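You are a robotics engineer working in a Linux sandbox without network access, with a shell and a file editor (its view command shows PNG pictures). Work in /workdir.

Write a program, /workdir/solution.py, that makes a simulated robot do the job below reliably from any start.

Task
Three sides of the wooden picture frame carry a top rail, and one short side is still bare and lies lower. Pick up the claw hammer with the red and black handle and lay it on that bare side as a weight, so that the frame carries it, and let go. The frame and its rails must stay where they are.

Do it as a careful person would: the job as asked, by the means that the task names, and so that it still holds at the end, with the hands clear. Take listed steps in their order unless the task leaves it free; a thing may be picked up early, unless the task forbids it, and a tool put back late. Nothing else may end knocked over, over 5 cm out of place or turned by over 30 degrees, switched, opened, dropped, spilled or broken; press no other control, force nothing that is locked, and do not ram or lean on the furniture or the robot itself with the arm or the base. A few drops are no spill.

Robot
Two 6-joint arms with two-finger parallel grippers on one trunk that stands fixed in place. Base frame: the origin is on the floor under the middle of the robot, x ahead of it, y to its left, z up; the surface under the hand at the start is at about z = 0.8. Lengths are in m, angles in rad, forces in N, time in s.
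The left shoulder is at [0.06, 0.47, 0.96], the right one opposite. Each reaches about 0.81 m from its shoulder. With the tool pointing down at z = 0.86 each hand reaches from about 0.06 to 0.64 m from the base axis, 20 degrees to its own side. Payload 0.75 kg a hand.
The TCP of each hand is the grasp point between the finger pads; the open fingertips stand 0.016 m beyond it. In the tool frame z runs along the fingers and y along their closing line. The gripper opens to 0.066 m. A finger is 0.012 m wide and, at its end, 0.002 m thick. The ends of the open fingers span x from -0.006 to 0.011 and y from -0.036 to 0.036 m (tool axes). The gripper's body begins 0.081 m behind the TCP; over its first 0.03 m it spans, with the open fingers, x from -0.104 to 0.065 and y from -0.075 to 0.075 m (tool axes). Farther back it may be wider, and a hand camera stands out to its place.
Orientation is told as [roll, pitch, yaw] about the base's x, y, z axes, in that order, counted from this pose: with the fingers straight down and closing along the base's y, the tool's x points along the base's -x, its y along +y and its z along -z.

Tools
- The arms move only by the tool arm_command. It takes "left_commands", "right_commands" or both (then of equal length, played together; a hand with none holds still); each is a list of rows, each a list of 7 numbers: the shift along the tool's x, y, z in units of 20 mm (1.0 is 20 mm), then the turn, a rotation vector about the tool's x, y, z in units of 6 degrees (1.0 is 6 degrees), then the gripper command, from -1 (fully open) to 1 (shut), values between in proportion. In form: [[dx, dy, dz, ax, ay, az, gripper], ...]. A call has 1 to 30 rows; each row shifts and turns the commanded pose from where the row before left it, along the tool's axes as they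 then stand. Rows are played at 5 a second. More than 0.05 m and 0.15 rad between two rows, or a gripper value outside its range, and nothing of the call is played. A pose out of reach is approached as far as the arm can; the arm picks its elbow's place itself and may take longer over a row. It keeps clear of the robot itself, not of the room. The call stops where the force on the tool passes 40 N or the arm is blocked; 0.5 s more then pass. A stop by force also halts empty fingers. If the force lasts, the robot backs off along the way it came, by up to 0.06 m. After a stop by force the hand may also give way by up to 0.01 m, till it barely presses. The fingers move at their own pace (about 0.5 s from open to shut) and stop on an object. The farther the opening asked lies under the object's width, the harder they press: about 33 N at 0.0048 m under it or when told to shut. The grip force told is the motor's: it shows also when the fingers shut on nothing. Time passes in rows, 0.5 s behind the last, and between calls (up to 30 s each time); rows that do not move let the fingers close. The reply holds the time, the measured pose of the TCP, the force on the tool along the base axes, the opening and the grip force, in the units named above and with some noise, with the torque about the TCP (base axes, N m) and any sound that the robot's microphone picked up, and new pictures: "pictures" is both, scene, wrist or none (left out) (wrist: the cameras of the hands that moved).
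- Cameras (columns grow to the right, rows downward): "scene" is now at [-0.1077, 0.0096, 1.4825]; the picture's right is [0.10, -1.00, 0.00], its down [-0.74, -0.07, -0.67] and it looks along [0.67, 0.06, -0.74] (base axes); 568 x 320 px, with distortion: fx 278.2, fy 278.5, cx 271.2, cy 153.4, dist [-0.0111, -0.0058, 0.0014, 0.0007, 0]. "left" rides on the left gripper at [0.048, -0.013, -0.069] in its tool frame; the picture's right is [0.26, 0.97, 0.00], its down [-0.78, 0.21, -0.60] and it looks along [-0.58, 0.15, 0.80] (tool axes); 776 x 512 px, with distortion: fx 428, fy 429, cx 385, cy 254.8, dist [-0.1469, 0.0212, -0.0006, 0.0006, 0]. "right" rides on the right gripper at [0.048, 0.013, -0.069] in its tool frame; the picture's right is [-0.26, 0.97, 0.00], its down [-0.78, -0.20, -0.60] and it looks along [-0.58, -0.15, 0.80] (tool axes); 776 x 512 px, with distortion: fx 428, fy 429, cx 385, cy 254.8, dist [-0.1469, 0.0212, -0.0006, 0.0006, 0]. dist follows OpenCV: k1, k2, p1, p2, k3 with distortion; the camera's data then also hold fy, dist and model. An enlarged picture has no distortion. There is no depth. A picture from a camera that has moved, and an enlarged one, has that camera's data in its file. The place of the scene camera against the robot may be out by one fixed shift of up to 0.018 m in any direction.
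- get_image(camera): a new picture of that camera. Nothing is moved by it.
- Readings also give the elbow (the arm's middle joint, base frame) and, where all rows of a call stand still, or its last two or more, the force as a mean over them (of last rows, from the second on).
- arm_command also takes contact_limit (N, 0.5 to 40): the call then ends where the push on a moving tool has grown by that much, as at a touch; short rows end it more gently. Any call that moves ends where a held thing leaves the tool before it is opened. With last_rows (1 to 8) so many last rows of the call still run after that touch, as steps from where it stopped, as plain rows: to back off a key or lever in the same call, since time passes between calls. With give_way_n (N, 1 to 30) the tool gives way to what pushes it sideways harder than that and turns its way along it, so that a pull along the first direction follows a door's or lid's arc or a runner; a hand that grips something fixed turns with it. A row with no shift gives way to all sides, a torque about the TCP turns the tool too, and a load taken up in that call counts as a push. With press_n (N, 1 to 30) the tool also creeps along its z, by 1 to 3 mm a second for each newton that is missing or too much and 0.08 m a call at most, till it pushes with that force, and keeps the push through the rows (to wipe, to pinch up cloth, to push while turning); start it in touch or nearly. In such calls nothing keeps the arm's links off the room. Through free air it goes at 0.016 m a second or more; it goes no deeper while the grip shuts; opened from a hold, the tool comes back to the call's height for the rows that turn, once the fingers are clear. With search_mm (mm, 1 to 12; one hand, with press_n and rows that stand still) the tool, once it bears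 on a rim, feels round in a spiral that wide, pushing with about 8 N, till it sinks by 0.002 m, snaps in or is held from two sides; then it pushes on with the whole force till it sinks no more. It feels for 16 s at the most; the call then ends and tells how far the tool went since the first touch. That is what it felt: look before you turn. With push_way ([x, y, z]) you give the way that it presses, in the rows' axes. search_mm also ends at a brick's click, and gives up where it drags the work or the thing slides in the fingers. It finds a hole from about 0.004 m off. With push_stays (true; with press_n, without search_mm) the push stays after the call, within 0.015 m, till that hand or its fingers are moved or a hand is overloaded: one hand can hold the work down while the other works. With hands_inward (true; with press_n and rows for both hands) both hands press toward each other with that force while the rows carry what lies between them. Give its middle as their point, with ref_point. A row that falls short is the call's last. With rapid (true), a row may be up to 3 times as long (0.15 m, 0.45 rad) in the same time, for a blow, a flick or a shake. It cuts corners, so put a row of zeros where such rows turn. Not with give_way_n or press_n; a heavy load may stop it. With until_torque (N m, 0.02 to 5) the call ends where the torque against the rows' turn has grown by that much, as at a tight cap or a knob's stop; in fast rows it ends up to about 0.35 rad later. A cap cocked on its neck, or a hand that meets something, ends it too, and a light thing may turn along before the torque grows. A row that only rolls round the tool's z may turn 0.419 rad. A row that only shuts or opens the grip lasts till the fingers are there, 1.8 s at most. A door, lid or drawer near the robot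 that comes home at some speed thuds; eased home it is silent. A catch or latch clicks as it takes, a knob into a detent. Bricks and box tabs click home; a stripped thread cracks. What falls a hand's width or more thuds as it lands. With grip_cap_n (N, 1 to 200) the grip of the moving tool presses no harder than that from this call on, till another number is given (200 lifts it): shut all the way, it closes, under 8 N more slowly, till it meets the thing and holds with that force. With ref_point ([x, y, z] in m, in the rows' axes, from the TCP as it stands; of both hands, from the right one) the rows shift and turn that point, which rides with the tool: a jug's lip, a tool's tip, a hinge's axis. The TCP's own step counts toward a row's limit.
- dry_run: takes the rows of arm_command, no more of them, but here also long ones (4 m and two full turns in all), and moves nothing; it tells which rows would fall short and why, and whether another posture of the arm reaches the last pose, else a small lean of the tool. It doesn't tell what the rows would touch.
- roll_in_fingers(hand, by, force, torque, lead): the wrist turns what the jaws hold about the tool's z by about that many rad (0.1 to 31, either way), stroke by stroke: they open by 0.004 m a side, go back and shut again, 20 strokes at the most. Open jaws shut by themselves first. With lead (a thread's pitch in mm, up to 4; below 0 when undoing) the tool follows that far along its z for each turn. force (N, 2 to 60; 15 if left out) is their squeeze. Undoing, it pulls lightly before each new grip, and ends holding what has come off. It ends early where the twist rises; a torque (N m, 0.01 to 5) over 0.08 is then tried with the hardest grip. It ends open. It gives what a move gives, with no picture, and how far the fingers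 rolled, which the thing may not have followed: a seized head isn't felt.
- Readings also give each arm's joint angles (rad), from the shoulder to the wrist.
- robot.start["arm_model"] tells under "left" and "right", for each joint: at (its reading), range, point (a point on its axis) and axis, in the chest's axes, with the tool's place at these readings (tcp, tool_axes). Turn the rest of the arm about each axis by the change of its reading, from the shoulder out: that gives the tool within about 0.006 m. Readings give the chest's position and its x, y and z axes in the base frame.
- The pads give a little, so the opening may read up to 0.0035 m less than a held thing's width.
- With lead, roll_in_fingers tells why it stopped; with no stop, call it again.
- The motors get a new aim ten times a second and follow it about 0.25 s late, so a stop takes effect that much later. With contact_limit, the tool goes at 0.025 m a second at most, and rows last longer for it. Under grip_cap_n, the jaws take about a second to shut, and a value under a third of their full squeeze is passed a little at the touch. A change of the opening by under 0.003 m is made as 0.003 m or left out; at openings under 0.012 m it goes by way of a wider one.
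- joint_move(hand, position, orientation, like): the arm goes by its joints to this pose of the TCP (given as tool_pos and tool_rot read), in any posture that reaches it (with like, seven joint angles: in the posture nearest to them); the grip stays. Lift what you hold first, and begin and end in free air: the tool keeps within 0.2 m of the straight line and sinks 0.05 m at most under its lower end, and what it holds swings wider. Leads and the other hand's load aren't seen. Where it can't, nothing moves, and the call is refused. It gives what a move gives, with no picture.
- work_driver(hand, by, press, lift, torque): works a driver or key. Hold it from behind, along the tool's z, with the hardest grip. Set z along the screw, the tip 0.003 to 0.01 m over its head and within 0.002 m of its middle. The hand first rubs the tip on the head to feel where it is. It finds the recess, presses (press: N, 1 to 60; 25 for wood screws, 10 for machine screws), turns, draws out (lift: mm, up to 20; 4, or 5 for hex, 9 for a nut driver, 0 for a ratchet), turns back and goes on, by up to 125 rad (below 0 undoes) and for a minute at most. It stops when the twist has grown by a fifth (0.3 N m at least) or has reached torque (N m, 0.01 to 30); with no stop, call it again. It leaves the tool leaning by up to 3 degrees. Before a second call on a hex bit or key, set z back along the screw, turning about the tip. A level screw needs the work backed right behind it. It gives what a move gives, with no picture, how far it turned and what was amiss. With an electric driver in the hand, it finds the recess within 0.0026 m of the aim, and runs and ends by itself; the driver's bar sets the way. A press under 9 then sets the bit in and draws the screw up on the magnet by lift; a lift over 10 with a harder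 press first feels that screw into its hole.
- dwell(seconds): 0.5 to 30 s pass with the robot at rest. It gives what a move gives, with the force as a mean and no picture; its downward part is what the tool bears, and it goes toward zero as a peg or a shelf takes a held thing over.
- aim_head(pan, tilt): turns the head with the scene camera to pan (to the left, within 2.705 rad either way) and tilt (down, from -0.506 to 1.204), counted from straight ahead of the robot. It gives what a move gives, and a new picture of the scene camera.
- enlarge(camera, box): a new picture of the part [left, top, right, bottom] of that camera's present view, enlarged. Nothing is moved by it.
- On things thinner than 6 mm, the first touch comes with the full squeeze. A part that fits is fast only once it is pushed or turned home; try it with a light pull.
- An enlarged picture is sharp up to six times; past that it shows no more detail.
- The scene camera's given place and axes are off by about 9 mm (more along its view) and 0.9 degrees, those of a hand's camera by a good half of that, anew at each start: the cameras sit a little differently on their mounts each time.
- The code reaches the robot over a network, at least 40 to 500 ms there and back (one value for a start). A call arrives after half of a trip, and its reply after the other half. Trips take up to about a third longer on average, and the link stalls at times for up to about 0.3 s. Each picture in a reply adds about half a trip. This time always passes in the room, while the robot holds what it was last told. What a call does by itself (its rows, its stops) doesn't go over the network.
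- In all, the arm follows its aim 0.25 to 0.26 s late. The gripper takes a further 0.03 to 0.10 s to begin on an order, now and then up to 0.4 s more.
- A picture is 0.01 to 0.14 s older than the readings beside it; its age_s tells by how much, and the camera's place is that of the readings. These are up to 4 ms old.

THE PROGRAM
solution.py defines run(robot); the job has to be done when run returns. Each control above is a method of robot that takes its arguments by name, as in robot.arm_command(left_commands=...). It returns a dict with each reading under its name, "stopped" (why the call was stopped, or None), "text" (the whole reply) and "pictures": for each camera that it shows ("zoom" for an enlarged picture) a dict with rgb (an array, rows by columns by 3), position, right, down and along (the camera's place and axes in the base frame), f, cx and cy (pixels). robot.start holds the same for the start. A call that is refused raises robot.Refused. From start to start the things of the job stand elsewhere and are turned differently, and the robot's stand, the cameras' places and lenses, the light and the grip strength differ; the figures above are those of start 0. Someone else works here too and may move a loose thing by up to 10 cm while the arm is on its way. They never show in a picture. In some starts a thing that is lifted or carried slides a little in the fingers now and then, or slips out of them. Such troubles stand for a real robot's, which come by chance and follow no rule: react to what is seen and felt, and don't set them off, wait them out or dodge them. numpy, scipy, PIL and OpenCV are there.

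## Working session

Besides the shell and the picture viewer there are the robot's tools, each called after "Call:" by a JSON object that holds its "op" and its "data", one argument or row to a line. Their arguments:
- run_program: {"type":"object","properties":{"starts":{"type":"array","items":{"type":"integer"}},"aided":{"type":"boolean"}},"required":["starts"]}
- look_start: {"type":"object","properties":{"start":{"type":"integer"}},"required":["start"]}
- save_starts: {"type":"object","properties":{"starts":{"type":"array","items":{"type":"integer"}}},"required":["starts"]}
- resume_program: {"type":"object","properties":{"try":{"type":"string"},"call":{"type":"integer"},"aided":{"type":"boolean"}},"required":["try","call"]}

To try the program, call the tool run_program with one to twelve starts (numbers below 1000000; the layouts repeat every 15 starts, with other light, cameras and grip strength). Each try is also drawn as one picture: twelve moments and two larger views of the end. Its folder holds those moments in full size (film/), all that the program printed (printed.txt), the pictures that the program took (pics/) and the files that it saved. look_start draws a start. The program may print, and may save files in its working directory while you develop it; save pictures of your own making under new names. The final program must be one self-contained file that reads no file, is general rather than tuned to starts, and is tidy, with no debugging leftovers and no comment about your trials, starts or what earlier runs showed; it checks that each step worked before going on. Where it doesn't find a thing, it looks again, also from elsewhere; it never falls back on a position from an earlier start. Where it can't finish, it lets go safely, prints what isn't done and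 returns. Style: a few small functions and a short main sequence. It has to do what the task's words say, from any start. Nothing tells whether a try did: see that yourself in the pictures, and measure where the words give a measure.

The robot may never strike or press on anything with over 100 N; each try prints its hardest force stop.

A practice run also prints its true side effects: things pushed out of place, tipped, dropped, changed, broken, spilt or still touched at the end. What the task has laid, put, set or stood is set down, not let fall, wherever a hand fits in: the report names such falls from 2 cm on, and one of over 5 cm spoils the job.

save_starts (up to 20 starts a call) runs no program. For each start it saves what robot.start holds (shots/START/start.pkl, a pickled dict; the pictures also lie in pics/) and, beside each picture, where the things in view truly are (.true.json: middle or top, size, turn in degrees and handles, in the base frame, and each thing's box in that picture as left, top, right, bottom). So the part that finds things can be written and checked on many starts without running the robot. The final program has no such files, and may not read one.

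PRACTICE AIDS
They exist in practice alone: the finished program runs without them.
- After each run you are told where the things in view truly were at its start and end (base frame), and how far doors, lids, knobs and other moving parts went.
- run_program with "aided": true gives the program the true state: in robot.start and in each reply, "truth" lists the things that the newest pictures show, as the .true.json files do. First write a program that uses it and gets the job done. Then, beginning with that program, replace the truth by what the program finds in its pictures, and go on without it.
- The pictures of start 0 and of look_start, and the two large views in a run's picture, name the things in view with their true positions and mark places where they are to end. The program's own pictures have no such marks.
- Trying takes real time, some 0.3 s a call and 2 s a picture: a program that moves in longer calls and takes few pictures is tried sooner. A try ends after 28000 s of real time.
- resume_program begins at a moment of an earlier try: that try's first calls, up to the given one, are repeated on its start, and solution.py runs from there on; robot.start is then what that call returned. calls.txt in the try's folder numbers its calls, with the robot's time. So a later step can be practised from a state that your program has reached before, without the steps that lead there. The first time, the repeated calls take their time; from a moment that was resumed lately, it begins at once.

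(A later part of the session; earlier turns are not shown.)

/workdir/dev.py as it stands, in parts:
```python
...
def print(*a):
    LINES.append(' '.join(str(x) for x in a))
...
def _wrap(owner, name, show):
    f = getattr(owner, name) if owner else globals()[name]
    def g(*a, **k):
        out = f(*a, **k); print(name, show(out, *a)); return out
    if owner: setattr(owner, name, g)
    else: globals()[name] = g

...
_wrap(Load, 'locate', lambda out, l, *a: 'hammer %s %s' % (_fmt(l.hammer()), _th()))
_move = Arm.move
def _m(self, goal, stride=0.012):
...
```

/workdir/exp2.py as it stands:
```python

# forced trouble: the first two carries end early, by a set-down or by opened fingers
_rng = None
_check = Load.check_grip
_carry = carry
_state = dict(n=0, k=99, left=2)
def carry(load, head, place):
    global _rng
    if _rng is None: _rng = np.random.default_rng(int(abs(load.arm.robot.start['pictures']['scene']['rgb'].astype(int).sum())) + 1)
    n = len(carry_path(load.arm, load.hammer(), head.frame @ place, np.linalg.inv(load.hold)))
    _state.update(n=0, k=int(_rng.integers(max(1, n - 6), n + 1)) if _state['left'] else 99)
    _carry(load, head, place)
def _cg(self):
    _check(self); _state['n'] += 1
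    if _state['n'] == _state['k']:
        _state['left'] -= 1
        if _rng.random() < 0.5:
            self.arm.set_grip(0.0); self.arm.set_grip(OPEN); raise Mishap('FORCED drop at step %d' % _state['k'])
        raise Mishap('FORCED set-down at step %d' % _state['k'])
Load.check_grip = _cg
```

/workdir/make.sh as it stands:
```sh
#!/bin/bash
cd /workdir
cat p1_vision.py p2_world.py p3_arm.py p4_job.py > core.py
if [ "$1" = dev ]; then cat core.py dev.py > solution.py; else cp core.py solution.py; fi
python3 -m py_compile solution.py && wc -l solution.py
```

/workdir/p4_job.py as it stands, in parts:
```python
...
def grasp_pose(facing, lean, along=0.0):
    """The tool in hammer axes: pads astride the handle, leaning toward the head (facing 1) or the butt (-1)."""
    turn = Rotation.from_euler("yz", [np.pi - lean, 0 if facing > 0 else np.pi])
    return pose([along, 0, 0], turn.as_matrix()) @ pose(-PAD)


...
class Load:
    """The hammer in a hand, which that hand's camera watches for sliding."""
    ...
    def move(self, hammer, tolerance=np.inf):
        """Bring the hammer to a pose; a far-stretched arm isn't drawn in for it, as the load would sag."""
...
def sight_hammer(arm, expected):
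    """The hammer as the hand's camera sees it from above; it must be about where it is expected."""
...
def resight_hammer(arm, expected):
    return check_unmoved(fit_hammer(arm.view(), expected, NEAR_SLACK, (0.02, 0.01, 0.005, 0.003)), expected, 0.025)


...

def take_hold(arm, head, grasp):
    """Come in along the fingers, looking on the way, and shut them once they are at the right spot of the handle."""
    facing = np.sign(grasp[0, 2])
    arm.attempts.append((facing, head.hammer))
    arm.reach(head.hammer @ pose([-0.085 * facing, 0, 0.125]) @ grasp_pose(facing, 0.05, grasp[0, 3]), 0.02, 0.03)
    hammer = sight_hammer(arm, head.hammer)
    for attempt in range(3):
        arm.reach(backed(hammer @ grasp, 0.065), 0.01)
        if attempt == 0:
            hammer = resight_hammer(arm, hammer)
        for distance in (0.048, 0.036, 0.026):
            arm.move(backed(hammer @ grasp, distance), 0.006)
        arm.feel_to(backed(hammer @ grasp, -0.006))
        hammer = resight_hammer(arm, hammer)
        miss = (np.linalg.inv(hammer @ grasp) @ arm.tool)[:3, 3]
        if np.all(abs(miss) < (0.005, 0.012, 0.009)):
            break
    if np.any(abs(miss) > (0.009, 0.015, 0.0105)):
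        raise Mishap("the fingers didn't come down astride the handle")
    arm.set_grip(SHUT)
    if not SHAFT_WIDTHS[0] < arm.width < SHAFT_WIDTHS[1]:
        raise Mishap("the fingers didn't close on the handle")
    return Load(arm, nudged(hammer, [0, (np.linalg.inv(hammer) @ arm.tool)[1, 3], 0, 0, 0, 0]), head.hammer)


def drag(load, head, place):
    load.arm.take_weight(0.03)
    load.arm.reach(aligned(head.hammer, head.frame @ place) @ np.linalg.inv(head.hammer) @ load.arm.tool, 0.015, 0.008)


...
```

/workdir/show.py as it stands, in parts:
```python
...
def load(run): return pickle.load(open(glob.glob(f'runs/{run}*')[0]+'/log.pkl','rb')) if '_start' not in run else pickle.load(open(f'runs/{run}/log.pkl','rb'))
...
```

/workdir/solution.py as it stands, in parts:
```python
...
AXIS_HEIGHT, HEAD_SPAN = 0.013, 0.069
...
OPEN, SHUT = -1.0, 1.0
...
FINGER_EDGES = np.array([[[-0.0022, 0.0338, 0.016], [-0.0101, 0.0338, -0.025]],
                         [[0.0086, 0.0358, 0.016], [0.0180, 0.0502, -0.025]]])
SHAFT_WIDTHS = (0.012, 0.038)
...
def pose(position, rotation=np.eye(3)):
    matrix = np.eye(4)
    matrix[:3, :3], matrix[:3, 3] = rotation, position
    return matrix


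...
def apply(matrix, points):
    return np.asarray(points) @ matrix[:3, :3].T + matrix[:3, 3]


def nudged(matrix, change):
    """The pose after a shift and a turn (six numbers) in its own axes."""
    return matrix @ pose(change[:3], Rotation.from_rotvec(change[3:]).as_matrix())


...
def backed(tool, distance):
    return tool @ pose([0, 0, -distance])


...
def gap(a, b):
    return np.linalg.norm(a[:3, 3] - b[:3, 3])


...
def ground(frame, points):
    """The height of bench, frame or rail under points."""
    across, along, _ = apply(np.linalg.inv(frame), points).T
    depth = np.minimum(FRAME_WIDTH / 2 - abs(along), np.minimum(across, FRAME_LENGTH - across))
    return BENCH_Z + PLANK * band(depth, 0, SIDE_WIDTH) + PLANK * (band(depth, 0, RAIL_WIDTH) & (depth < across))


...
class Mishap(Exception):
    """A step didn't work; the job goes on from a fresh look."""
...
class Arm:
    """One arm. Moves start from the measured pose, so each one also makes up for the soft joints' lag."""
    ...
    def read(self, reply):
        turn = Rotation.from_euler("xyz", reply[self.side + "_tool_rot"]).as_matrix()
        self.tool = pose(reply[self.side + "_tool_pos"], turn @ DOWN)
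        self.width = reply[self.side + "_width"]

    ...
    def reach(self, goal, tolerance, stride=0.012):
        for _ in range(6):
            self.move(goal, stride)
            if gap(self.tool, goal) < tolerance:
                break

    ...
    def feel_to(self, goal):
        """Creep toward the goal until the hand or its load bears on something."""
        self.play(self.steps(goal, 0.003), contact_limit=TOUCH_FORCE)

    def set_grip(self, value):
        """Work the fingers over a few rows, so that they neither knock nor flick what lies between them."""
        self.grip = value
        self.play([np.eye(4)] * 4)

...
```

```bash
cd /workdir && mkdir -p old3 && cp p*.py dev.py old3/ && python3 - <<'E'
s=open('p4_job.py').read()
old=s[s.index("def take_hold("):s.index("def drag(")]
new='''def reachable_grasp(head, grasp):
    """The grasp, less deep where the shaft lies right on the wood and the fingertips land early."""
    tips = apply(head.hammer @ grasp, FINGER_EDGES[1, 0] * [[1, 1, 1], [1, -1, 1]])
    return backed(grasp, np.clip(ground(head.frame, tips).max() + AXIS_HEIGHT - head.hammer[2, 3], 0, 0.004))


def take_hold(arm, head, grasp):
    """Come in along the fingers, looking on the way, and shut them once they are at the right spot of the handle."""
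    facing = np.sign(grasp[0, 2])
    arm.attempts.append((facing, head.hammer))
    arm.reach(head.hammer @ pose([-0.085 * facing, 0, 0.125]) @ grasp_pose(facing, 0.05, grasp[0, 3]), 0.02, 0.03)
    hammer, grasp = sight_hammer(arm, head.hammer), reachable_grasp(head, grasp)
    for attempt in range(3):
        arm.reach(backed(hammer @ grasp, 0.065), 0.01)
        if attempt == 0:
            hammer = resight_hammer(arm, hammer)
        for distance in (0.048, 0.036, 0.026):
            arm.move(backed(hammer @ grasp, distance), 0.006)
        arm.feel_to(backed(hammer @ grasp, -0.006))
        hammer = resight_hammer(arm, hammer)
        miss = (np.linalg.inv(hammer @ grasp) @ arm.tool)[:3, 3]
        if np.all(abs(miss) < (0.006, 0.012, 0.009)):
            break
    if np.any(abs(miss) > (0.01, 0.015, 0.0105)):
        raise Mishap("the fingers didn't come down astride the handle")
    arm.set_grip(SHUT)
    if not SHAFT_WIDTHS[0] < arm.width < SHAFT_WIDTHS[1]:
        raise Mishap("the fingers didn't close on the handle")
    return Load(arm, nudged(hammer, [0, (np.linalg.inv(hammer) @ arm.tool)[1, 3], 0, 0, 0, 0]), head.hammer)


'''
open('p4_job.py','w').write(s.replace(old,new))
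d=open('dev.py').read()
if 'MISS' not in d:
    d=d.replace("_move = Arm.move", '''_G = {}
_wrap(None, 'reachable_grasp', lambda out, head, g: (_G.update(g=out), '%.1f' % (gap(out, g) * 1000))[1])
_wrap(None, 'resight_hammer', lambda out, arm, e: 'MISS %s' % ((np.linalg.inv(out @ _G['g']) @ arm.tool)[:3, 3] * 1000))
_move = Arm.move''',1)
    open('dev.py','w').write(d)
E
./make.sh dev; cat exp2.py >> solution.py
```

```text
897 solution.py
```

Call:
{"op": "run_program", "data": {
  "starts": [14,11,8],
  "aided": true
}}

```text
start 14: the program ran to its end; ended at 270 s after 208 calls; force stops 0; side effects: none; picture: runs/016_start14/film.png
truly, at the start (base frame, m): claw hammer middle [0.494, -0.167, 0.813], turned -2.0 degrees; frame front side top [0.271, 0.216, 0.813], turned -92.0 degrees; picture frame middle [0.526, 0.205, 0.806], turned -90.0 degrees; long mitred rail middle [0.513, 0.015, 0.819], turned -2.0 degrees; long mitred rail middle [0.538, 0.393, 0.819], turned 177.0 degrees; front paper clamp middle [0.581, -0.46, 0.819], turned to -0.0 degrees (shut 0.0, open 70.0); pencil middle [0.722, -0.3, 0.804], turned -90.0 degrees; sheet sander middle [0.525, -0.57, 0.883], turned 52.0 degrees; pliers middle [0.284, -0.57, 0.808], turned -52.0 degrees; short mitred rail middle [0.781, 0.194, 0.832], turned -90.0 degrees
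truly, at the end (base frame, m): claw hammer middle [0.265, 0.193, 0.826], turned 76.0 degrees; frame front side top [0.272, 0.215, 0.813], turned -92.0 degrees; sheet sander switch middle [0.531, -0.563, 0.969], slid to 0.0 (shut 0.0, open 0.01); pliers middle [0.284, -0.57, 0.808], turned -52.0 degrees; knotty offcut middle [0.27, 0.555, 0.806], turned -89.0 degrees; belt sander plug middle [0.343, 0.657, 0.812], turned 162.0 degrees; rear paper clamp middle [0.469, -0.603, 0.819], turned to -0.0 degrees (shut 0.0, open 70.0); sheet sander middle [0.525, -0.57, 0.883], turned 52.0 degrees; belt sander cord middle [0.46, 0.731, 0.809]; black dust bag middle [0.266, 0.842, 0.819]; long mitred rail middle [0.538, 0.393, 0.819], turned 177.0 degrees; front paper clamp middle [0.581, -0.46, 0.819], turned to -0.0 degrees (shut 0.0, open 70.0)
truly, parts that move: front paper clamp turns from 0 (shut) to 70 (open) degrees: -0 at the start, -0 to -0 on the way, -0 at the end; rear paper clamp turns from 0 (shut) to 70 (open) degrees: -0 at the start, -0 to -0 on the way, -0 at the end; sheet sander switch slides from 0 (shut) to 10 (open) mm: 0 at the start, 0 to 0 on the way, 0 at the end
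plan drag right facing 1 lean 0.30 along -0.14 to (482 -177 813 y-1.3 p0.0) strain 0.440 0.440 over -0.030
plan carry right facing 1 lean 0.49 along -0.00 to (272 76 834 y82.6 p0.0) strain 0.446 0.495 over -0.024
Looking again: FORCED drop at step 5.
plan carry right facing 1 lean 0.49 along -0.00 to (272 76 834 y82.6 p0.0) strain 0.440 0.495 over -0.030
Looking again: FORCED set-down at step 3.
plan carry right facing 1 lean 0.30 along -0.00 to (272 76 834 y82.6 p0.0) strain 0.476 0.531 over 0.006
plan carry left facing -1 lean 0.30 along 0.00 to (284 279 826 y75.6 p0.0) strain 0.440 0.440 over -0.030
Looking again: the hammer slipped out of the fingers.
plan carry left facing -1 lean 0.30 along 0.00 to (284 279 826 y75.6 p0.0) strain 0.440 0.440 over -0.030
Done: the hammer lies on the frame's bare side.
FINAL (56 65 13 y78.0 p0.0) clear [14.2 42.8 75.8 29.4 17.5 23.8 31.9] TRUE (290 279 826 y76.0 p0.0) tilt 1 z[0.811, 0.841]

start 11: the program ran to its end; ended at 196 s after 149 calls; force stops 0; side effects: none; picture: runs/016_start11/film.png
truly, at the start (base frame, m): claw hammer middle [0.513, -0.171, 0.813], turned 6.0 degrees; frame front side top [0.271, 0.216, 0.813], turned -92.0 degrees; sheet sander switch middle [0.531, -0.563, 0.969], slid to 0.0 (shut 0.0, open 0.01); rear paper clamp middle [0.469, -0.603, 0.819], turned to -0.0 degrees (shut 0.0, open 70.0); pliers middle [0.284, -0.57, 0.808], turned -52.0 degrees; long mitred rail middle [0.513, 0.015, 0.819], turned -2.0 degrees; picture frame middle [0.526, 0.205, 0.806], turned -90.0 degrees; sheet sander middle [0.525, -0.57, 0.883], turned 52.0 degrees; long mitred rail middle [0.538, 0.393, 0.819], turned 177.0 degrees; front paper clamp middle [0.581, -0.46, 0.819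], turned to -0.0 degrees (shut 0.0, open 70.0)
truly, at the end (base frame, m): claw hammer middle [0.261, 0.195, 0.826], turned 76.0 degrees; frame front side top [0.271, 0.216, 0.813], turned -92.0 degrees; sheet sander switch middle [0.531, -0.563, 0.969], slid to 0.0 (shut 0.0, open 0.01); pliers middle [0.284, -0.57, 0.808], turned -52.0 degrees; knotty offcut middle [0.27, 0.555, 0.806], turned -89.0 degrees; belt sander plug middle [0.343, 0.657, 0.812], turned 162.0 degrees; rear paper clamp middle [0.469, -0.603, 0.819], turned to -0.0 degrees (shut 0.0, open 70.0); sheet sander middle [0.525, -0.57, 0.883], turned 52.0 degrees; belt sander cord middle [0.46, 0.731, 0.809]; black dust bag middle [0.266, 0.842, 0.819]; long mitred rail middle [0.538, 0.393, 0.819], turned 177.0 degrees; front paper clamp middle [0.581, -0.46, 0.819], turned to -0.0 degrees (shut 0.0, open 70.0)
truly, parts that move: sheet sander switch slides from 0 (shut) to 10 (open) mm: 0 at the start, 0 to 0 on the way, 0 at the end; rear paper clamp turns from 0 (shut) to 70 (open) degrees: -0 at the start, -0 to -0 on the way, -0 at the end; front paper clamp turns from 0 (shut) to 70 (open) degrees: -0 at the start, -0 to -0 on the way, -0 at the end
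plan drag right facing 1 lean 0.30 along -0.14 to (476 -183 813 y6.5 p-0.0) strain 0.446 0.440 over -0.030
plan carry right facing 1 lean 0.49 along -0.00 to (275 77 834 y82.9 p-0.0) strain 0.440 0.497 over -0.030
Looking again: FORCED drop at step 9.
plan carry left facing -1 lean 0.30 along 0.00 to (286 280 826 y75.9 p0.0) strain 0.440 0.440 over -0.030
Looking again: FORCED drop at step 4.
plan carry left facing 1 lean 0.30 along -0.00 to (286 280 826 y75.9 p0.0) strain 0.440 0.440 over -0.030
Done: the hammer lies on the frame's bare side.
FINAL (53 66 13 y78.0 p0.0) clear [17.  45.5 77.3 30.9 16.6 22.9 31. ] TRUE (286 281 826 y76.0 p0.0) tilt 1 z[0.811, 0.841]

start 8: the program ran to its end; ended at 280 s after 205 calls; force stops 0; side effects: none; picture: runs/016_start8/film.png
truly, at the start (base frame, m): claw hammer middle [0.458, -0.217, 0.813], turned -81.0 degrees; frame front side top [0.271, 0.216, 0.813], turned -92.0 degrees; long mitred rail middle [0.513, 0.015, 0.819], turned -2.0 degrees; picture frame middle [0.526, 0.205, 0.806], turned -90.0 degrees; sheet sander switch middle [0.531, -0.563, 0.969], slid to 0.0 (shut 0.0, open 0.01); front paper clamp middle [0.581, -0.46, 0.819], turned to -0.0 degrees (shut 0.0, open 70.0); pliers middle [0.284, -0.57, 0.808], turned -52.0 degrees; sheet sander middle [0.525, -0.57, 0.883], turned 52.0 degrees; rear paper clamp middle [0.469, -0.603, 0.819], turned to -0.0 degrees (shut 0.0, open 70.0)
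truly, at the end (base frame, m): claw hammer middle [0.274, 0.233, 0.826], turned -82.0 degrees; frame front side top [0.271, 0.216, 0.813], turned -92.0 degrees; sheet sander switch middle [0.531, -0.563, 0.969], slid to 0.0 (shut 0.0, open 0.01); pliers middle [0.284, -0.57, 0.808], turned -52.0 degrees; knotty offcut middle [0.27, 0.555, 0.806], turned -89.0 degrees; belt sander plug middle [0.343, 0.657, 0.812], turned 162.0 degrees; rear paper clamp middle [0.469, -0.603, 0.819], turned to -0.0 degrees (shut 0.0, open 70.0); sheet sander middle [0.525, -0.57, 0.883], turned 52.0 degrees; belt sander cord middle [0.46, 0.731, 0.809]; black dust bag middle [0.266, 0.842, 0.819]; long mitred rail middle [0.538, 0.393, 0.819], turned 177.0 degrees; front paper clamp middle [0.581, -0.46, 0.819], turned to -0.0 degrees (shut 0.0, open 70.0)
truly, parts that move: sheet sander switch slides from 0 (shut) to 10 (open) mm: 0 at the start, 0 to 0 on the way, 0 at the end; front paper clamp turns from 0 (shut) to 70 (open) degrees: -0 at the start, -0 to -0 on the way, -0 at the end; rear paper clamp turns from 0 (shut) to 70 (open) degrees: -0 at the start, -0 to -0 on the way, -0 at the end
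plan carry right facing -1 lean 0.49 along 0.00 to (298 89 839 y-89.9 p0.0) strain 0.440 0.523 over -0.030
Looking again: FORCED set-down at step 8.
plan carry right facing -1 lean 0.49 along 0.00 to (299 89 839 y-89.9 p-0.0) strain 0.440 0.523 over -0.030
Looking again: FORCED drop at step 2.
plan carry right facing -1 lean 0.49 along 0.00 to (299 89 839 y-89.8 p-0.0) strain 0.462 0.523 over -0.008
plan carry left facing 1 lean 0.30 along -0.00 to (282 145 826 y-80.9 p-0.0) strain 0.440 0.440 over -0.030
Looking again: the hammer slipped out of the fingers.
plan carry left facing -1 lean 0.10 along 0.00 to (282 145 826 y-80.8 p-0.0) strain 0.447 0.464 over -0.023
Looking again: the hammer slipped out of the fingers.
plan carry left facing 1 lean 0.30 along -0.00 to (282 145 826 y-80.8 p-0.0) strain 0.440 0.440 over -0.030
Done: the hammer lies on the frame's bare side.
FINAL (55 -72 13 y-80.0 p0.0) clear [41.  13.2 51.5 15.2 10.4 27.6 50. ] TRUE (283 143 826 y-82.0 p0.0) tilt 1 z[0.811, 0.841]
```

```bash
cd /workdir && grep -h -E "^plan|reachable|MISS|^Looking" runs/016_start*/trace.txt | awk '/^plan/{printf "\n%s %s f%s l%s:", $2,$3,$5,$7; next} /reachable/{printf " sh %s", $2; next} /MISS/{sub(/resight_hammer MISS/,""); printf "%s", $0; next} {printf "  => %s", $0}' | sed -E 's/ +/ /g'
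cat > exp6.py <<'E'

# forced trouble: the first carry ends with a set-down where the balance point is over a rail
_check = Load.check_grip
_carry = carry
_state = dict(left=1, head=None)
def carry(load, head, place):
    _state['head'] = head
    _carry(load, head, place)
def _cg(self):
    _check(self)
    if _state['left'] and ground(_state['head'].frame, self.hammer()[:3, 3]) > 0.82:
        _state['left'] -= 1
        raise Mishap('FORCED set-down over the rail')
Load.check_grip = _cg
E
./make.sh dev; cat exp6.py >> solution.py
```

```text
drag right f1 l0.30: sh 0.0 [ -5.8 -1.7 -64.5] [-3.1 -3.1 -0.3]
carry right f1 l0.49: sh 0.0 [ -3.4 -5.5 -71.2] [-6.1 -0.4 -0.4] [-1.3 1.1 -3.2] => Looking again: FORCED drop at step 9.
carry left f-1 l0.30: sh 0.0 [ 2.4 6.1 -68.5] [-0.2 4.2 1.7] => Looking again: FORCED drop at step 4.
carry left f1 l0.30: sh 0.0 [ 6.1 -2.1 -73.3] [-1.3 -2.7 -1.2]
drag right f1 l0.30: sh 0.0 [ -1.7 7.7 -64.8] [ 6.1 -2.4 -13.8] [ 1.6 -0.9 -6.1]
carry right f1 l0.49: sh 0.0 [ 0.7 8.4 -72.5] [-2.6 1.4 -3.9] => Looking again: FORCED drop at step 5.
carry right f1 l0.49: sh 0.0 [ -4.5 8.2 -73.3] [4.7 1.5 5.4] => Looking again: FORCED set-down at step 3.
carry right f1 l0.30: sh 4.0 [ 4. 8.6 -66.8] [-2. 1.3 -3.3]
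carry left f-1 l0.30: sh 0.0 [ -1.6 2.1 -69.1] [-3.3 0.2 0.7] => Looking again: the hammer slipped out of the fingers.
carry left f-1 l0.30: sh 0.0 [ -5.6 6.4 -70.9] [-0.5 -2.5 -1.4]
carry right f-1 l0.49: sh 0.0 [ -0.9 -4.1 -73.2] [ 3.2 -1.7 -9. ] => Looking again: FORCED set-down at step 8.
carry right f-1 l0.49: sh 0.0 [ -9.5 1.2 -72.4] [-0.9 -5.2 7.3] => Looking again: FORCED drop at step 2.
carry right f-1 l0.49: sh 4.0 [ -6. 0.6 -68. ] [-2.7 -7.2 -7.3]
carry left f1 l0.30: sh 0.0 [ 1.1 4.2 -70.2] [8. 0.5 4.4] [-0.4 -0.4 6.4] => Looking again: the hammer slipped out of the fingers.
carry left f-1 l0.10: sh 0.0 [ 0.7 0.3 -60.3] [-0.1 -1.2 -1. ] => Looking again: the hammer slipped out of the fingers.
carry left f1 l0.30: sh 0.0 [ 2.6 5.3 -73.8] [ 2.5 3.1 -4.1]897 solution.py
```

Call:
{"op": "run_program", "data": {
  "starts": [14,1,6,8],
  "aided": true
}}

```text
start 14: the program ran to its end; ended at 269 s after 206 calls; force stops 0; side effects: none; picture: runs/017_start14/film.png
truly, at the start (base frame, m): claw hammer middle [0.494, -0.167, 0.813], turned -2.0 degrees; frame front side top [0.271, 0.216, 0.813], turned -92.0 degrees; picture frame middle [0.526, 0.205, 0.806], turned -90.0 degrees; long mitred rail middle [0.513, 0.015, 0.819], turned -2.0 degrees; long mitred rail middle [0.538, 0.393, 0.819], turned 177.0 degrees; front paper clamp middle [0.581, -0.46, 0.819], turned to -0.0 degrees (shut 0.0, open 70.0); pencil middle [0.722, -0.3, 0.804], turned -90.0 degrees; sheet sander middle [0.525, -0.57, 0.883], turned 52.0 degrees; pliers middle [0.284, -0.57, 0.808], turned -52.0 degrees; short mitred rail middle [0.781, 0.194, 0.832], turned -90.0 degrees
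truly, at the end (base frame, m): claw hammer middle [0.26, 0.19, 0.826], turned 74.0 degrees; frame front side top [0.271, 0.216, 0.813], turned -92.0 degrees; sheet sander switch middle [0.531, -0.563, 0.969], slid to 0.0 (shut 0.0, open 0.01); pliers middle [0.284, -0.57, 0.808], turned -52.0 degrees; knotty offcut middle [0.27, 0.555, 0.806], turned -89.0 degrees; belt sander plug middle [0.343, 0.657, 0.812], turned 162.0 degrees; rear paper clamp middle [0.469, -0.603, 0.819], turned to -0.0 degrees (shut 0.0, open 70.0); sheet sander middle [0.525, -0.57, 0.883], turned 52.0 degrees; belt sander cord middle [0.46, 0.731, 0.809]; black dust bag middle [0.266, 0.842, 0.819]; long mitred rail middle [0.538, 0.393, 0.819], turned 177.0 degrees; front paper clamp middle [0.581, -0.46, 0.819], turned to -0.0 degrees (shut 0.0, open 70.0)
truly, parts that move: front paper clamp turns from 0 (shut) to 70 (open) degrees: -0 at the start, -0 to -0 on the way, -0 at the end; rear paper clamp turns from 0 (shut) to 70 (open) degrees: -0 at the start, -0 to -0 on the way, -0 at the end; sheet sander switch slides from 0 (shut) to 10 (open) mm: 0 at the start, 0 to 0 on the way, 0 at the end
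plan drag right facing 1 lean 0.30 along -0.14 to (481 -178 813 y-1.4 p-0.0) strain 0.440 0.440 over -0.030
plan carry right facing 1 lean 0.49 along -0.00 to (272 75 834 y82.6 p0.0) strain 0.445 0.494 over -0.025
Looking again: the hammer slipped out of the fingers.
plan carry right facing 1 lean 0.49 along -0.00 to (272 75 834 y82.6 p0.0) strain 0.448 0.494 over -0.012
Looking again: the hammer slipped out of the fingers.
plan carry right facing 1 lean 0.30 along -0.00 to (272 75 834 y82.7 p0.0) strain 0.480 0.530 over 0.010
Looking again: FORCED set-down over the rail.
plan carry right facing 1 lean 0.49 along -0.00 to (272 75 834 y82.7 p0.0) strain 0.477 0.494 over 0.017
plan carry left facing -1 lean 0.30 along 0.00 to (284 279 826 y75.6 p0.0) strain 0.440 0.440 over -0.030
Done: the hammer lies on the frame's bare side.
FINAL (55 60 13 y76.0 p0.0) clear [18.5 47.6 77.  31.2 23.1 30.3 39.7] TRUE (288 276 826 y74.0 p0.0) tilt 1 z[0.811, 0.841]

start 1: the program ran to its end; ended at 344 s after 221 calls; force stops 0; side effects: none; picture: runs/017_start1/film.png
truly, at the start (base frame, m): claw hammer middle [0.3, -0.217, 0.813], turned -89.0 degrees; frame front side top [0.271, 0.266, 0.813], turned -92.0 degrees; long mitred rail middle [0.513, 0.065, 0.819], turned -2.0 degrees; picture frame middle [0.526, 0.255, 0.806], turned -90.0 degrees; sheet sander switch middle [0.531, -0.513, 0.969], slid to 0.0 (shut 0.0, open 0.01); long mitred rail middle [0.538, 0.443, 0.819], turned 177.0 degrees
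truly, at the end (base frame, m): claw hammer middle [0.261, 0.244, 0.826], turned 76.0 degrees; frame front side top [0.271, 0.266, 0.813], turned -92.0 degrees; sheet sander switch middle [0.531, -0.513, 0.969], slid to 0.0 (shut 0.0, open 0.01); pliers middle [0.284, -0.52, 0.808], turned -52.0 degrees; knotty offcut middle [0.27, 0.605, 0.806], turned -89.0 degrees; belt sander plug middle [0.343, 0.707, 0.812], turned 162.0 degrees; rear paper clamp middle [0.469, -0.553, 0.819], turned to -0.0 degrees (shut 0.0, open 70.0); sheet sander middle [0.525, -0.52, 0.883], turned 52.0 degrees; long mitred rail middle [0.538, 0.443, 0.819], turned 177.0 degrees; belt sander cord middle [0.461, 0.781, 0.809]
truly, parts that move: sheet sander switch slides from 0 (shut) to 10 (open) mm: 0 at the start, 0 to 0 on the way, 0 at the end; rear paper clamp turns from 0 (shut) to 70 (open) degrees: -0 at the start, -0 to -0 on the way, -0 at the end; front paper clamp turns from 0 (shut) to 70 (open) degrees: -0 at the start, -0 to -0 on the way, -0 at the end
plan carry right facing 1 lean 0.49 along -0.00 to (268 122 834 y82.8 p0.0) strain 0.440 0.536 over -0.025
Looking again: the hammer has slid in the fingers.
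plan carry right facing 1 lean 0.49 along -0.00 to (268 122 834 y82.8 p-0.0) strain 0.443 0.536 over -0.025
Looking again: FORCED set-down over the rail.
plan carry right facing 1 lean 0.49 along -0.00 to (268 122 834 y82.8 p-0.0) strain 0.496 0.535 over 0.026
plan carry left facing -1 lean 0.30 along 0.00 to (280 325 826 y75.8 p0.0) strain 0.440 0.440 over -0.030
Looking again: the hammer has slid in the fingers.
plan carry left facing 1 lean 0.30 along -0.00 to (280 325 826 y75.8 p-0.0) strain 0.440 0.440 over -0.030
Looking again: the hammer slipped out of the fingers.
plan carry left facing 1 lean 0.30 along -0.00 to (280 325 826 y75.8 p0.0) strain 0.440 0.440 over -0.030
Done: the hammer lies on the frame's bare side.
FINAL (53 65 13 y78.0 p0.0) clear [16.3 44.8 78.  31.6 17.6 23.9 32. ] TRUE (286 330 826 y76.0 p0.0) tilt 1 z[0.811, 0.841]

start 6: the program ran to its end; ended at 238 s after 178 calls; force stops 0; side effects: none; picture: runs/017_start6/film.png
truly, at the start (base frame, m): claw hammer middle [0.472, -0.163, 0.813], turned -46.0 degrees; frame front side top [0.271, 0.266, 0.813], turned -92.0 degrees; long mitred rail middle [0.513, 0.065, 0.819], turned -2.0 degrees; picture frame middle [0.526, 0.255, 0.806], turned -90.0 degrees; long mitred rail middle [0.538, 0.443, 0.819], turned 177.0 degrees; front paper clamp middle [0.581, -0.41, 0.819], turned to -0.0 degrees (shut 0.0, open 70.0); short mitred rail middle [0.781, 0.244, 0.832], turned -90.0 degrees; pliers middle [0.284, -0.52, 0.808], turned -52.0 degrees
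truly, at the end (base frame, m): claw hammer middle [0.265, 0.244, 0.826], turned 75.0 degrees; frame front side top [0.271, 0.265, 0.813], turned -92.0 degrees; sheet sander switch middle [0.531, -0.513, 0.969], slid to 0.0 (shut 0.0, open 0.01); pliers middle [0.284, -0.52, 0.808], turned -52.0 degrees; knotty offcut middle [0.27, 0.605, 0.806], turned -89.0 degrees; belt sander plug middle [0.343, 0.707, 0.812], turned 162.0 degrees; rear paper clamp middle [0.469, -0.553, 0.819], turned to -0.0 degrees (shut 0.0, open 70.0); sheet sander middle [0.525, -0.52, 0.883], turned 52.0 degrees; long mitred rail middle [0.538, 0.443, 0.819], turned 177.0 degrees; belt sander cord middle [0.461, 0.781, 0.809]; front paper clamp middle [0.581, -0.41, 0.819], turned to -0.0 degrees (shut 0.0, open 70.0)
truly, parts that move: front paper clamp turns from 0 (shut) to 70 (open) degrees: -0 at the start, -0 to -0 on the way, -0 at the end; rear paper clamp turns from 0 (shut) to 70 (open) degrees: -0 at the start, -0 to -0 on the way, -0 at the end; sheet sander switch slides from 0 (shut) to 10 (open) mm: 0 at the start, 0 to 0 on the way, 0 at the end
plan drag right facing 1 lean 0.30 along -0.00 to (461 -246 813 y-45.8 p-0.0) strain 0.515 0.450 over -0.010
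plan carry right facing 1 lean 0.49 along -0.00 to (273 133 834 y82.6 p0.0) strain 0.450 0.547 over -0.014
Looking again: FORCED set-down over the rail.
plan carry left facing -1 lean 0.49 along 0.00 to (272 133 834 y82.6 p0.0) strain 0.498 0.440 over 0.028
plan carry left facing -1 lean 0.30 along 0.00 to (285 336 826 y75.6 p0.0) strain 0.440 0.440 over -0.030
Done: the hammer lies on the frame's bare side.
FINAL (58 66 13 y77.0 p0.0) clear [16.5 45.3 72.2 26.  17.2 23.9 32.7] TRUE (292 330 826 y75.0 p0.0) tilt 1 z[0.811, 0.841]

start 8: the program ran to its end; ended at 202 s after 146 calls; force stops 0; side effects: none; picture: runs/017_start8/film.png
truly, at the start (base frame, m): claw hammer middle [0.458, -0.217, 0.813], turned -81.0 degrees; frame front side top [0.271, 0.216, 0.813], turned -92.0 degrees; long mitred rail middle [0.513, 0.015, 0.819], turned -2.0 degrees; picture frame middle [0.526, 0.205, 0.806], turned -90.0 degrees; sheet sander switch middle [0.531, -0.563, 0.969], slid to 0.0 (shut 0.0, open 0.01); front paper clamp middle [0.581, -0.46, 0.819], turned to -0.0 degrees (shut 0.0, open 70.0); pliers middle [0.284, -0.57, 0.808], turned -52.0 degrees; sheet sander middle [0.525, -0.57, 0.883], turned 52.0 degrees; rear paper clamp middle [0.469, -0.603, 0.819], turned to -0.0 degrees (shut 0.0, open 70.0)
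truly, at the end (base frame, m): claw hammer middle [0.278, 0.23, 0.826], turned -81.0 degrees; frame front side top [0.271, 0.216, 0.813], turned -92.0 degrees; sheet sander switch middle [0.531, -0.563, 0.969], slid to 0.0 (shut 0.0, open 0.01); knotty offcut middle [0.27, 0.555, 0.806], turned -89.0 degrees; pliers middle [0.284, -0.57, 0.808], turned -52.0 degrees; belt sander plug middle [0.343, 0.657, 0.812], turned 162.0 degrees; rear paper clamp middle [0.469, -0.603, 0.819], turned to -0.0 degrees (shut 0.0, open 70.0); sheet sander middle [0.525, -0.57, 0.883], turned 52.0 degrees; belt sander cord middle [0.46, 0.731, 0.809]; black dust bag middle [0.266, 0.842, 0.819]; long mitred rail middle [0.538, 0.393, 0.819], turned 177.0 degrees; front paper clamp middle [0.581, -0.46, 0.819], turned to -0.0 degrees (shut 0.0, open 70.0)
truly, parts that move: sheet sander switch slides from 0 (shut) to 10 (open) mm: 0 at the start, 0 to 0 on the way, 0 at the end; front paper clamp turns from 0 (shut) to 70 (open) degrees: -0 at the start, -0 to -0 on the way, -0 at the end; rear paper clamp turns from 0 (shut) to 70 (open) degrees: -0 at the start, -0 to -0 on the way, -0 at the end
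plan carry right facing -1 lean 0.49 along 0.00 to (299 89 839 y-89.9 p0.0) strain 0.440 0.524 over -0.030
Looking again: the hammer has slid in the fingers.
plan carry right facing -1 lean 0.49 along 0.00 to (299 89 839 y-89.9 p-0.0) strain 0.440 0.524 over -0.030
Looking again: the hammer has slid in the fingers.
plan carry right facing -1 lean 0.49 along 0.00 to (299 89 839 y-89.9 p-0.0) strain 0.440 0.524 over -0.020
Looking again: FORCED set-down over the rail.
plan carry left facing 1 lean 0.49 along -0.00 to (283 145 826 y-80.8 p0.0) strain 0.470 0.474 over -0.000
Done: the hammer lies on the frame's bare side.
FINAL (60 -75 13 y-79.0 p0.0) clear [42.7 14.5 50.2 13.3  7.6 20.6 42.4] TRUE (289 141 826 y-81.0 p0.0) tilt 1 z[0.811, 0.841]
```

```bash
cd /workdir && cat > ms.sh <<'E'
#!/bin/bash
for f in runs/$1_start*/trace.txt; do echo; echo -n "== $f"; grep -h -E "^plan|reachable|MISS|^Looking|^watch" $f | awk '/^plan/{printf "\n%s %s f%s l%s:", $2,$3,$5,$7; n=0; next} /reachable/{printf " sh %s", $2; next} /MISS/{sub(/resight_hammer MISS/,""); if(n++) printf "%s", $0; w=0; next} /^watch/{match($0,/sight \[[^]]*\]/); last=substr($0,RSTART+6,RLENGTH-6); if(!w++) printf " first%s", last; next} {printf " n=%d last%s => %s", w, last, substr($0,16)}' | sed -E 's/ +/ /g; s/\[ /[/g'; done; echo
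E
chmod +x ms.sh; ./ms.sh 017; ./ms.sh 016
```

```text
== runs/017_start1/trace.txt
carry right f1 l0.49: sh 0.0 [-2.5 -0.1 -2.6] first[2. -1.1 5. 27.4] n=7 last[5.2 -0.9 11.9 26.2] => the hammer has slid in the fingers.
carry right f1 l0.49: sh 0.0 [-2.5 -3.8 -4.3] first[2.8 -0.6 5.4 26.6] n=8 last[0.6 -0.9 6.3 27.8] => FORCED set-down over the rail.
carry right f1 l0.49: sh 4.0 [-6. 1.2 0.7] first[5.7 -1.1 5.8 27.6]
carry left f-1 l0.30: sh 0.0 [-5.5 -0.2 2.7] first[3. -0. -0.2 -16. ] n=2 last[3.4 -0.1 0.4 -3. ] => the hammer has slid in the fingers.
carry left f1 l0.30: sh 0.0 [1.3 -1.2 -0.2] first[-2.6 0.5 1. 11. ] n=3 last[-2.3 0.8 1.3 10.9] => the hammer slipped out of the fingers.
carry left f1 l0.30: sh 0.0 [3.5 -3.4 -6.3] first[-2.5 0.6 8.1 16.3]
== runs/017_start14/trace.txt
drag right f1 l0.30: sh 0.0 [2.8 -2.2 -2.4]
carry right f1 l0.49: sh 0.0 [-1.7 1.9 -3.9] n=0 last => the hammer slipped out of the fingers.
carry right f1 l0.49: sh 0.0 [-0.8 1.1 -4.9] first[0.2 -0.7 6.5 26.4] n=6 last[-1.1 -0.5 7.2 27.3] => the hammer slipped out of the fingers.
carry right f1 l0.30: sh 4.0 [1.2 1.8 -3.4] first[-1.9 -0.5 10.1 16. ] n=1 last[-1.9 -0.5 10.1 16. ] => FORCED set-down over the rail.
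carry right f1 l0.49: sh 4.0 [-5. 1.8 -0.8] first[4.3 -0.5 8.2 26.9]
carry left f-1 l0.30: sh 0.0 [-7. 3.3 3. ] [-1.1 0.2 -0.1] first[0.2 0.6 2.1 -17.3]
== runs/017_start6/trace.txt
drag right f1 l0.30: sh 0.0 [-2.8 0.3 -2.6]
carry right f1 l0.49: sh 0.0 [-4.8 0.6 -1.8] first[4.5 -1.4 3.5 27.2] n=11 last[4.3 0.2 3.4 27.6] => FORCED set-down over the rail.
carry left f-1 l0.49: sh 3.0 [-6.9 3.7 -2.8] [-1.9 4.1 -5.8] first[1.1 1.3 10.3 -28.7]
carry left f-1 l0.30: sh 0.0 [-2. -4.9 -9.5] [-1.5 -0.1 1.6] first[-0.4 0.8 0.9 -16.9]
== runs/017_start8/trace.txt
carry right f-1 l0.49: sh 0.0 [2.4 -1.6 -8.6] first[-4. -1.8 9.7 -28.1] n=5 last[0.2 -1.8 14. -33.9] => the hammer has slid in the fingers.
carry right f-1 l0.49: sh 0.0 [3.4 -3.8 -2.1] first[3.1 -1.4 13.6 -25.4] n=1 last[3.1 -1.4 13.6 -25.4] => the hammer has slid in the fingers.
carry right f-1 l0.49: sh 0.0 [3.4 -5.6 -2.3] first[-7.5 -2. 4. -28.1] n=5 last[-4. -1.2 1.3 -28.5] => FORCED set-down over the rail.
carry left f1 l0.49: sh 4.0 [-1. 3.4 -5.5] first[2.3 -0.2 11. 26.6]

== runs/016_start11/trace.txt
drag right f1 l0.30: sh 0.0 [-3.1 -3.1 -0.3]
carry right f1 l0.49: sh 0.0 [-6.1 -0.4 -0.4] [-1.3 1.1 -3.2] first[1.3 -0.2 4.7 27.3] n=9 last[-0. -0.2 5.9 26.4] => FORCED drop at step 9.
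carry left f-1 l0.30: sh 0.0 [-0.2 4.2 1.7] first[-1. 0.7 0.3 -15.7] n=4 last[-0.4 0.2 -0. -15.6] => FORCED drop at step 4.
carry left f1 l0.30: sh 0.0 [-1.3 -2.7 -1.2] first[2. 2. 3.7 16.2]
== runs/016_start14/trace.txt
drag right f1 l0.30: sh 0.0 [6.1 -2.4 -13.8] [1.6 -0.9 -6.1]
carry right f1 l0.49: sh 0.0 [-2.6 1.4 -3.9] first[2.1 -0.6 6.4 27. ] n=5 last[0.8 -0.3 6.7 28. ] => FORCED drop at step 5.
carry right f1 l0.49: sh 0.0 [4.7 1.5 5.4] first[-6.2 -0.8 -2.5 27.1] n=3 last[-5.3 0. -2.8 26.7] => FORCED set-down at step 3.
carry right f1 l0.30: sh 4.0 [-2. 1.3 -3.3] first[1.9 -0.5 9.8 16.7]
carry left f-1 l0.30: sh 0.0 [-3.3 0.2 0.7] first[1. 0.8 2.5 -15.3] n=2 last[0.8 0.6 1.9 -15.5] => the hammer slipped out of the fingers.
carry left f-1 l0.30: sh 0.0 [-0.5 -2.5 -1.4] first[-1.1 0.3 3.9 -17.9]
== runs/016_start8/trace.txt
carry right f-1 l0.49: sh 0.0 [3.2 -1.7 -9. ] first[-3.9 -1.7 9.9 -28.3] n=8 last[-6.7 -1.7 14.4 -31.5] => FORCED set-down at step 8.
carry right f-1 l0.49: sh 0.0 [-0.9 -5.2 7.3] first[-0.2 -1.4 -5.5 -29.3] n=2 last[-1.2 -1.3 -5.5 -29.1] => FORCED drop at step 2.
carry right f-1 l0.49: sh 4.0 [-2.7 -7.2 -7.3] first[-7.1 -1.5 15.5 -28.6]
carry left f1 l0.30: sh 0.0 [8. 0.5 4.4] [-0.4 -0.4 6.4] n=0 last[3.5 -1.6 9.4 -28.4] => the hammer slipped out of the fingers.
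carry left f-1 l0.10: sh 0.0 [-0.1 -1.2 -1. ] first[-1.3 -0.1 1.9 -3.5] n=2 last[-0.9 -0.1 2.1 -3.5] => the hammer slipped out of the fingers.
carry left f1 l0.30: sh 0.0 [2.5 3.1 -4.1] first[-4.7 -0.2 7.6 17. ]
```

```bash
cd /workdir && ls runs/017_start1 runs/017_start1/film; ls runs/017_start1/pics | tail -8; ls runs/017_start1/pics | wc -l; cat runs/017_start1/printed.txt | head -20
```

```text
runs/017_start1:
calls.txt
film
film.png
log.pkl
pics
printed.txt
solution.py
trace.txt

runs/017_start1/film:
00_0s.png
01_22s.png
02_45s.png
03_69s.png
04_92s.png
05_119s.png
06_137s.png
07_170s.png
08_203s.png
09_250s.png
10_308s.png
11_344s.png
244_left.json
244_left.png
252_scene.json
252_scene.png
253_zoom.json
253_zoom.png
254_zoom.json
254_zoom.png
192
plan carry right facing 1 lean 0.49 along -0.00 to (268 122 834 y82.8 p0.0) strain 0.440 0.536 over -0.025
Looking again: the hammer has slid in the fingers.
plan carry right facing 1 lean 0.49 along -0.00 to (268 122 834 y82.8 p-0.0) strain 0.443 0.536 over -0.025
Looking again: FORCED set-down over the rail.
plan carry right facing 1 lean 0.49 along -0.00 to (268 122 834 y82.8 p-0.0) strain 0.496 0.535 over 0.026
plan carry left facing -1 lean 0.30 along 0.00 to (280 325 826 y75.8 p0.0) strain 0.440 0.440 over -0.030
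Looking again: the hammer has slid in the fingers.
plan carry left facing 1 lean 0.30 along -0.00 to (280 325 826 y75.8 p-0.0) strain 0.440 0.440 over -0.030
Looking again: the hammer slipped out of the fingers.
plan carry left facing 1 lean 0.30 along -0.00 to (280 325 826 y75.8 p0.0) strain 0.440 0.440 over -0.030
Done: the hammer lies on the frame's bare side.
FINAL (53 65 13 y78.0 p0.0) clear [16.3 44.8 78.  31.6 17.6 23.9 32. ] TRUE (286 330 826 y76.0 p0.0) tilt 1 z[0.811, 0.841]
```

```bash
cd /workdir && cat > t_rails.py <<'E'
import pickle,sys,glob,numpy as np
for d in sorted(glob.glob(sys.argv[1])):
    L=pickle.load(open(d+'/log.pkl','rb'))
    seen={}
    for e in L:
        for k,t in e['truth'].items():
            if 'rail' in k or 'frame' in k:
                c=t.get('centre',t.get('top')); key=(k, 'R' if (k.startswith('long') and c[1]<0.2) else '')
                seen.setdefault(key,[]).append((e['n'],*c,t['yaw']))
    print(d, L[-1]['n'])
    for k,v in seen.items():
        v=np.array(v); print('  ',k,'last n',int(v[-1,0]),'moved mm',np.round((v[-1,1:4]-v[0,1:4])*1000,1),'yaw',v[-1,4]-v[0,4], 'ptp',np.round(np.ptp(v[:,1:4],axis=0)*1000,1))
E
python3 t_rails.py 'runs/017_*'
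```

```text
runs/017_start1 221
   ('frame front side', '') last n 221 moved mm [0. 0. 0.] yaw 0.0 ptp [0. 0. 0.]
   ('long mitred rail', '') last n 221 moved mm [0. 0. 0.] yaw 0.0 ptp [0. 0. 0.]
   ('picture frame', '') last n 221 moved mm [0. 0. 0.] yaw 0.0 ptp [0. 0. 0.]
   ('long mitred rail', 'R') last n 212 moved mm [1. 1. 0.] yaw 0.0 ptp [1. 1. 0.]
   ('short mitred rail', '') last n 221 moved mm [0. 0. 0.] yaw 0.0 ptp [0. 0. 0.]
runs/017_start14 206
   ('frame front side', '') last n 206 moved mm [0. 0. 0.] yaw 0.0 ptp [0. 0. 0.]
   ('picture frame', '') last n 206 moved mm [0. 0. 0.] yaw 0.0 ptp [0. 0. 0.]
   ('long mitred rail', '') last n 206 moved mm [0. 0. 0.] yaw 0.0 ptp [0. 0. 0.]
   ('short mitred rail', '') last n 206 moved mm [-2.  1.  0.] yaw 0.0 ptp [2. 1. 0.]
   ('long mitred rail', 'R') last n 197 moved mm [0. 0. 0.] yaw 0.0 ptp [0. 0. 0.]
runs/017_start6 178
   ('frame front side', '') last n 178 moved mm [ 0. -1.  0.] yaw 0.0 ptp [0. 1. 0.]
   ('long mitred rail', '') last n 178 moved mm [0. 0. 0.] yaw 0.0 ptp [0. 0. 0.]
   ('picture frame', '') last n 178 moved mm [0. 0. 0.] yaw 0.0 ptp [0. 0. 0.]
   ('short mitred rail', '') last n 178 moved mm [0. 0. 0.] yaw 0.0 ptp [0. 0. 0.]
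   ('long mitred rail', 'R') last n 169 moved mm [0. 0. 0.] yaw 0.0 ptp [0. 0. 0.]
runs/017_start8 146
   ('frame front side', '') last n 146 moved mm [0. 0. 0.] yaw 0.0 ptp [0. 0. 0.]
   ('long mitred rail', '') last n 146 moved mm [0. 0. 0.] yaw 0.0 ptp [0. 0. 0.]
   ('picture frame', '') last n 146 moved mm [0. 0. 0.] yaw 0.0 ptp [0. 0. 0.]
   ('long mitred rail', 'R') last n 10 moved mm [0. 0. 0.] yaw 0.0 ptp [0. 0. 0.]
```

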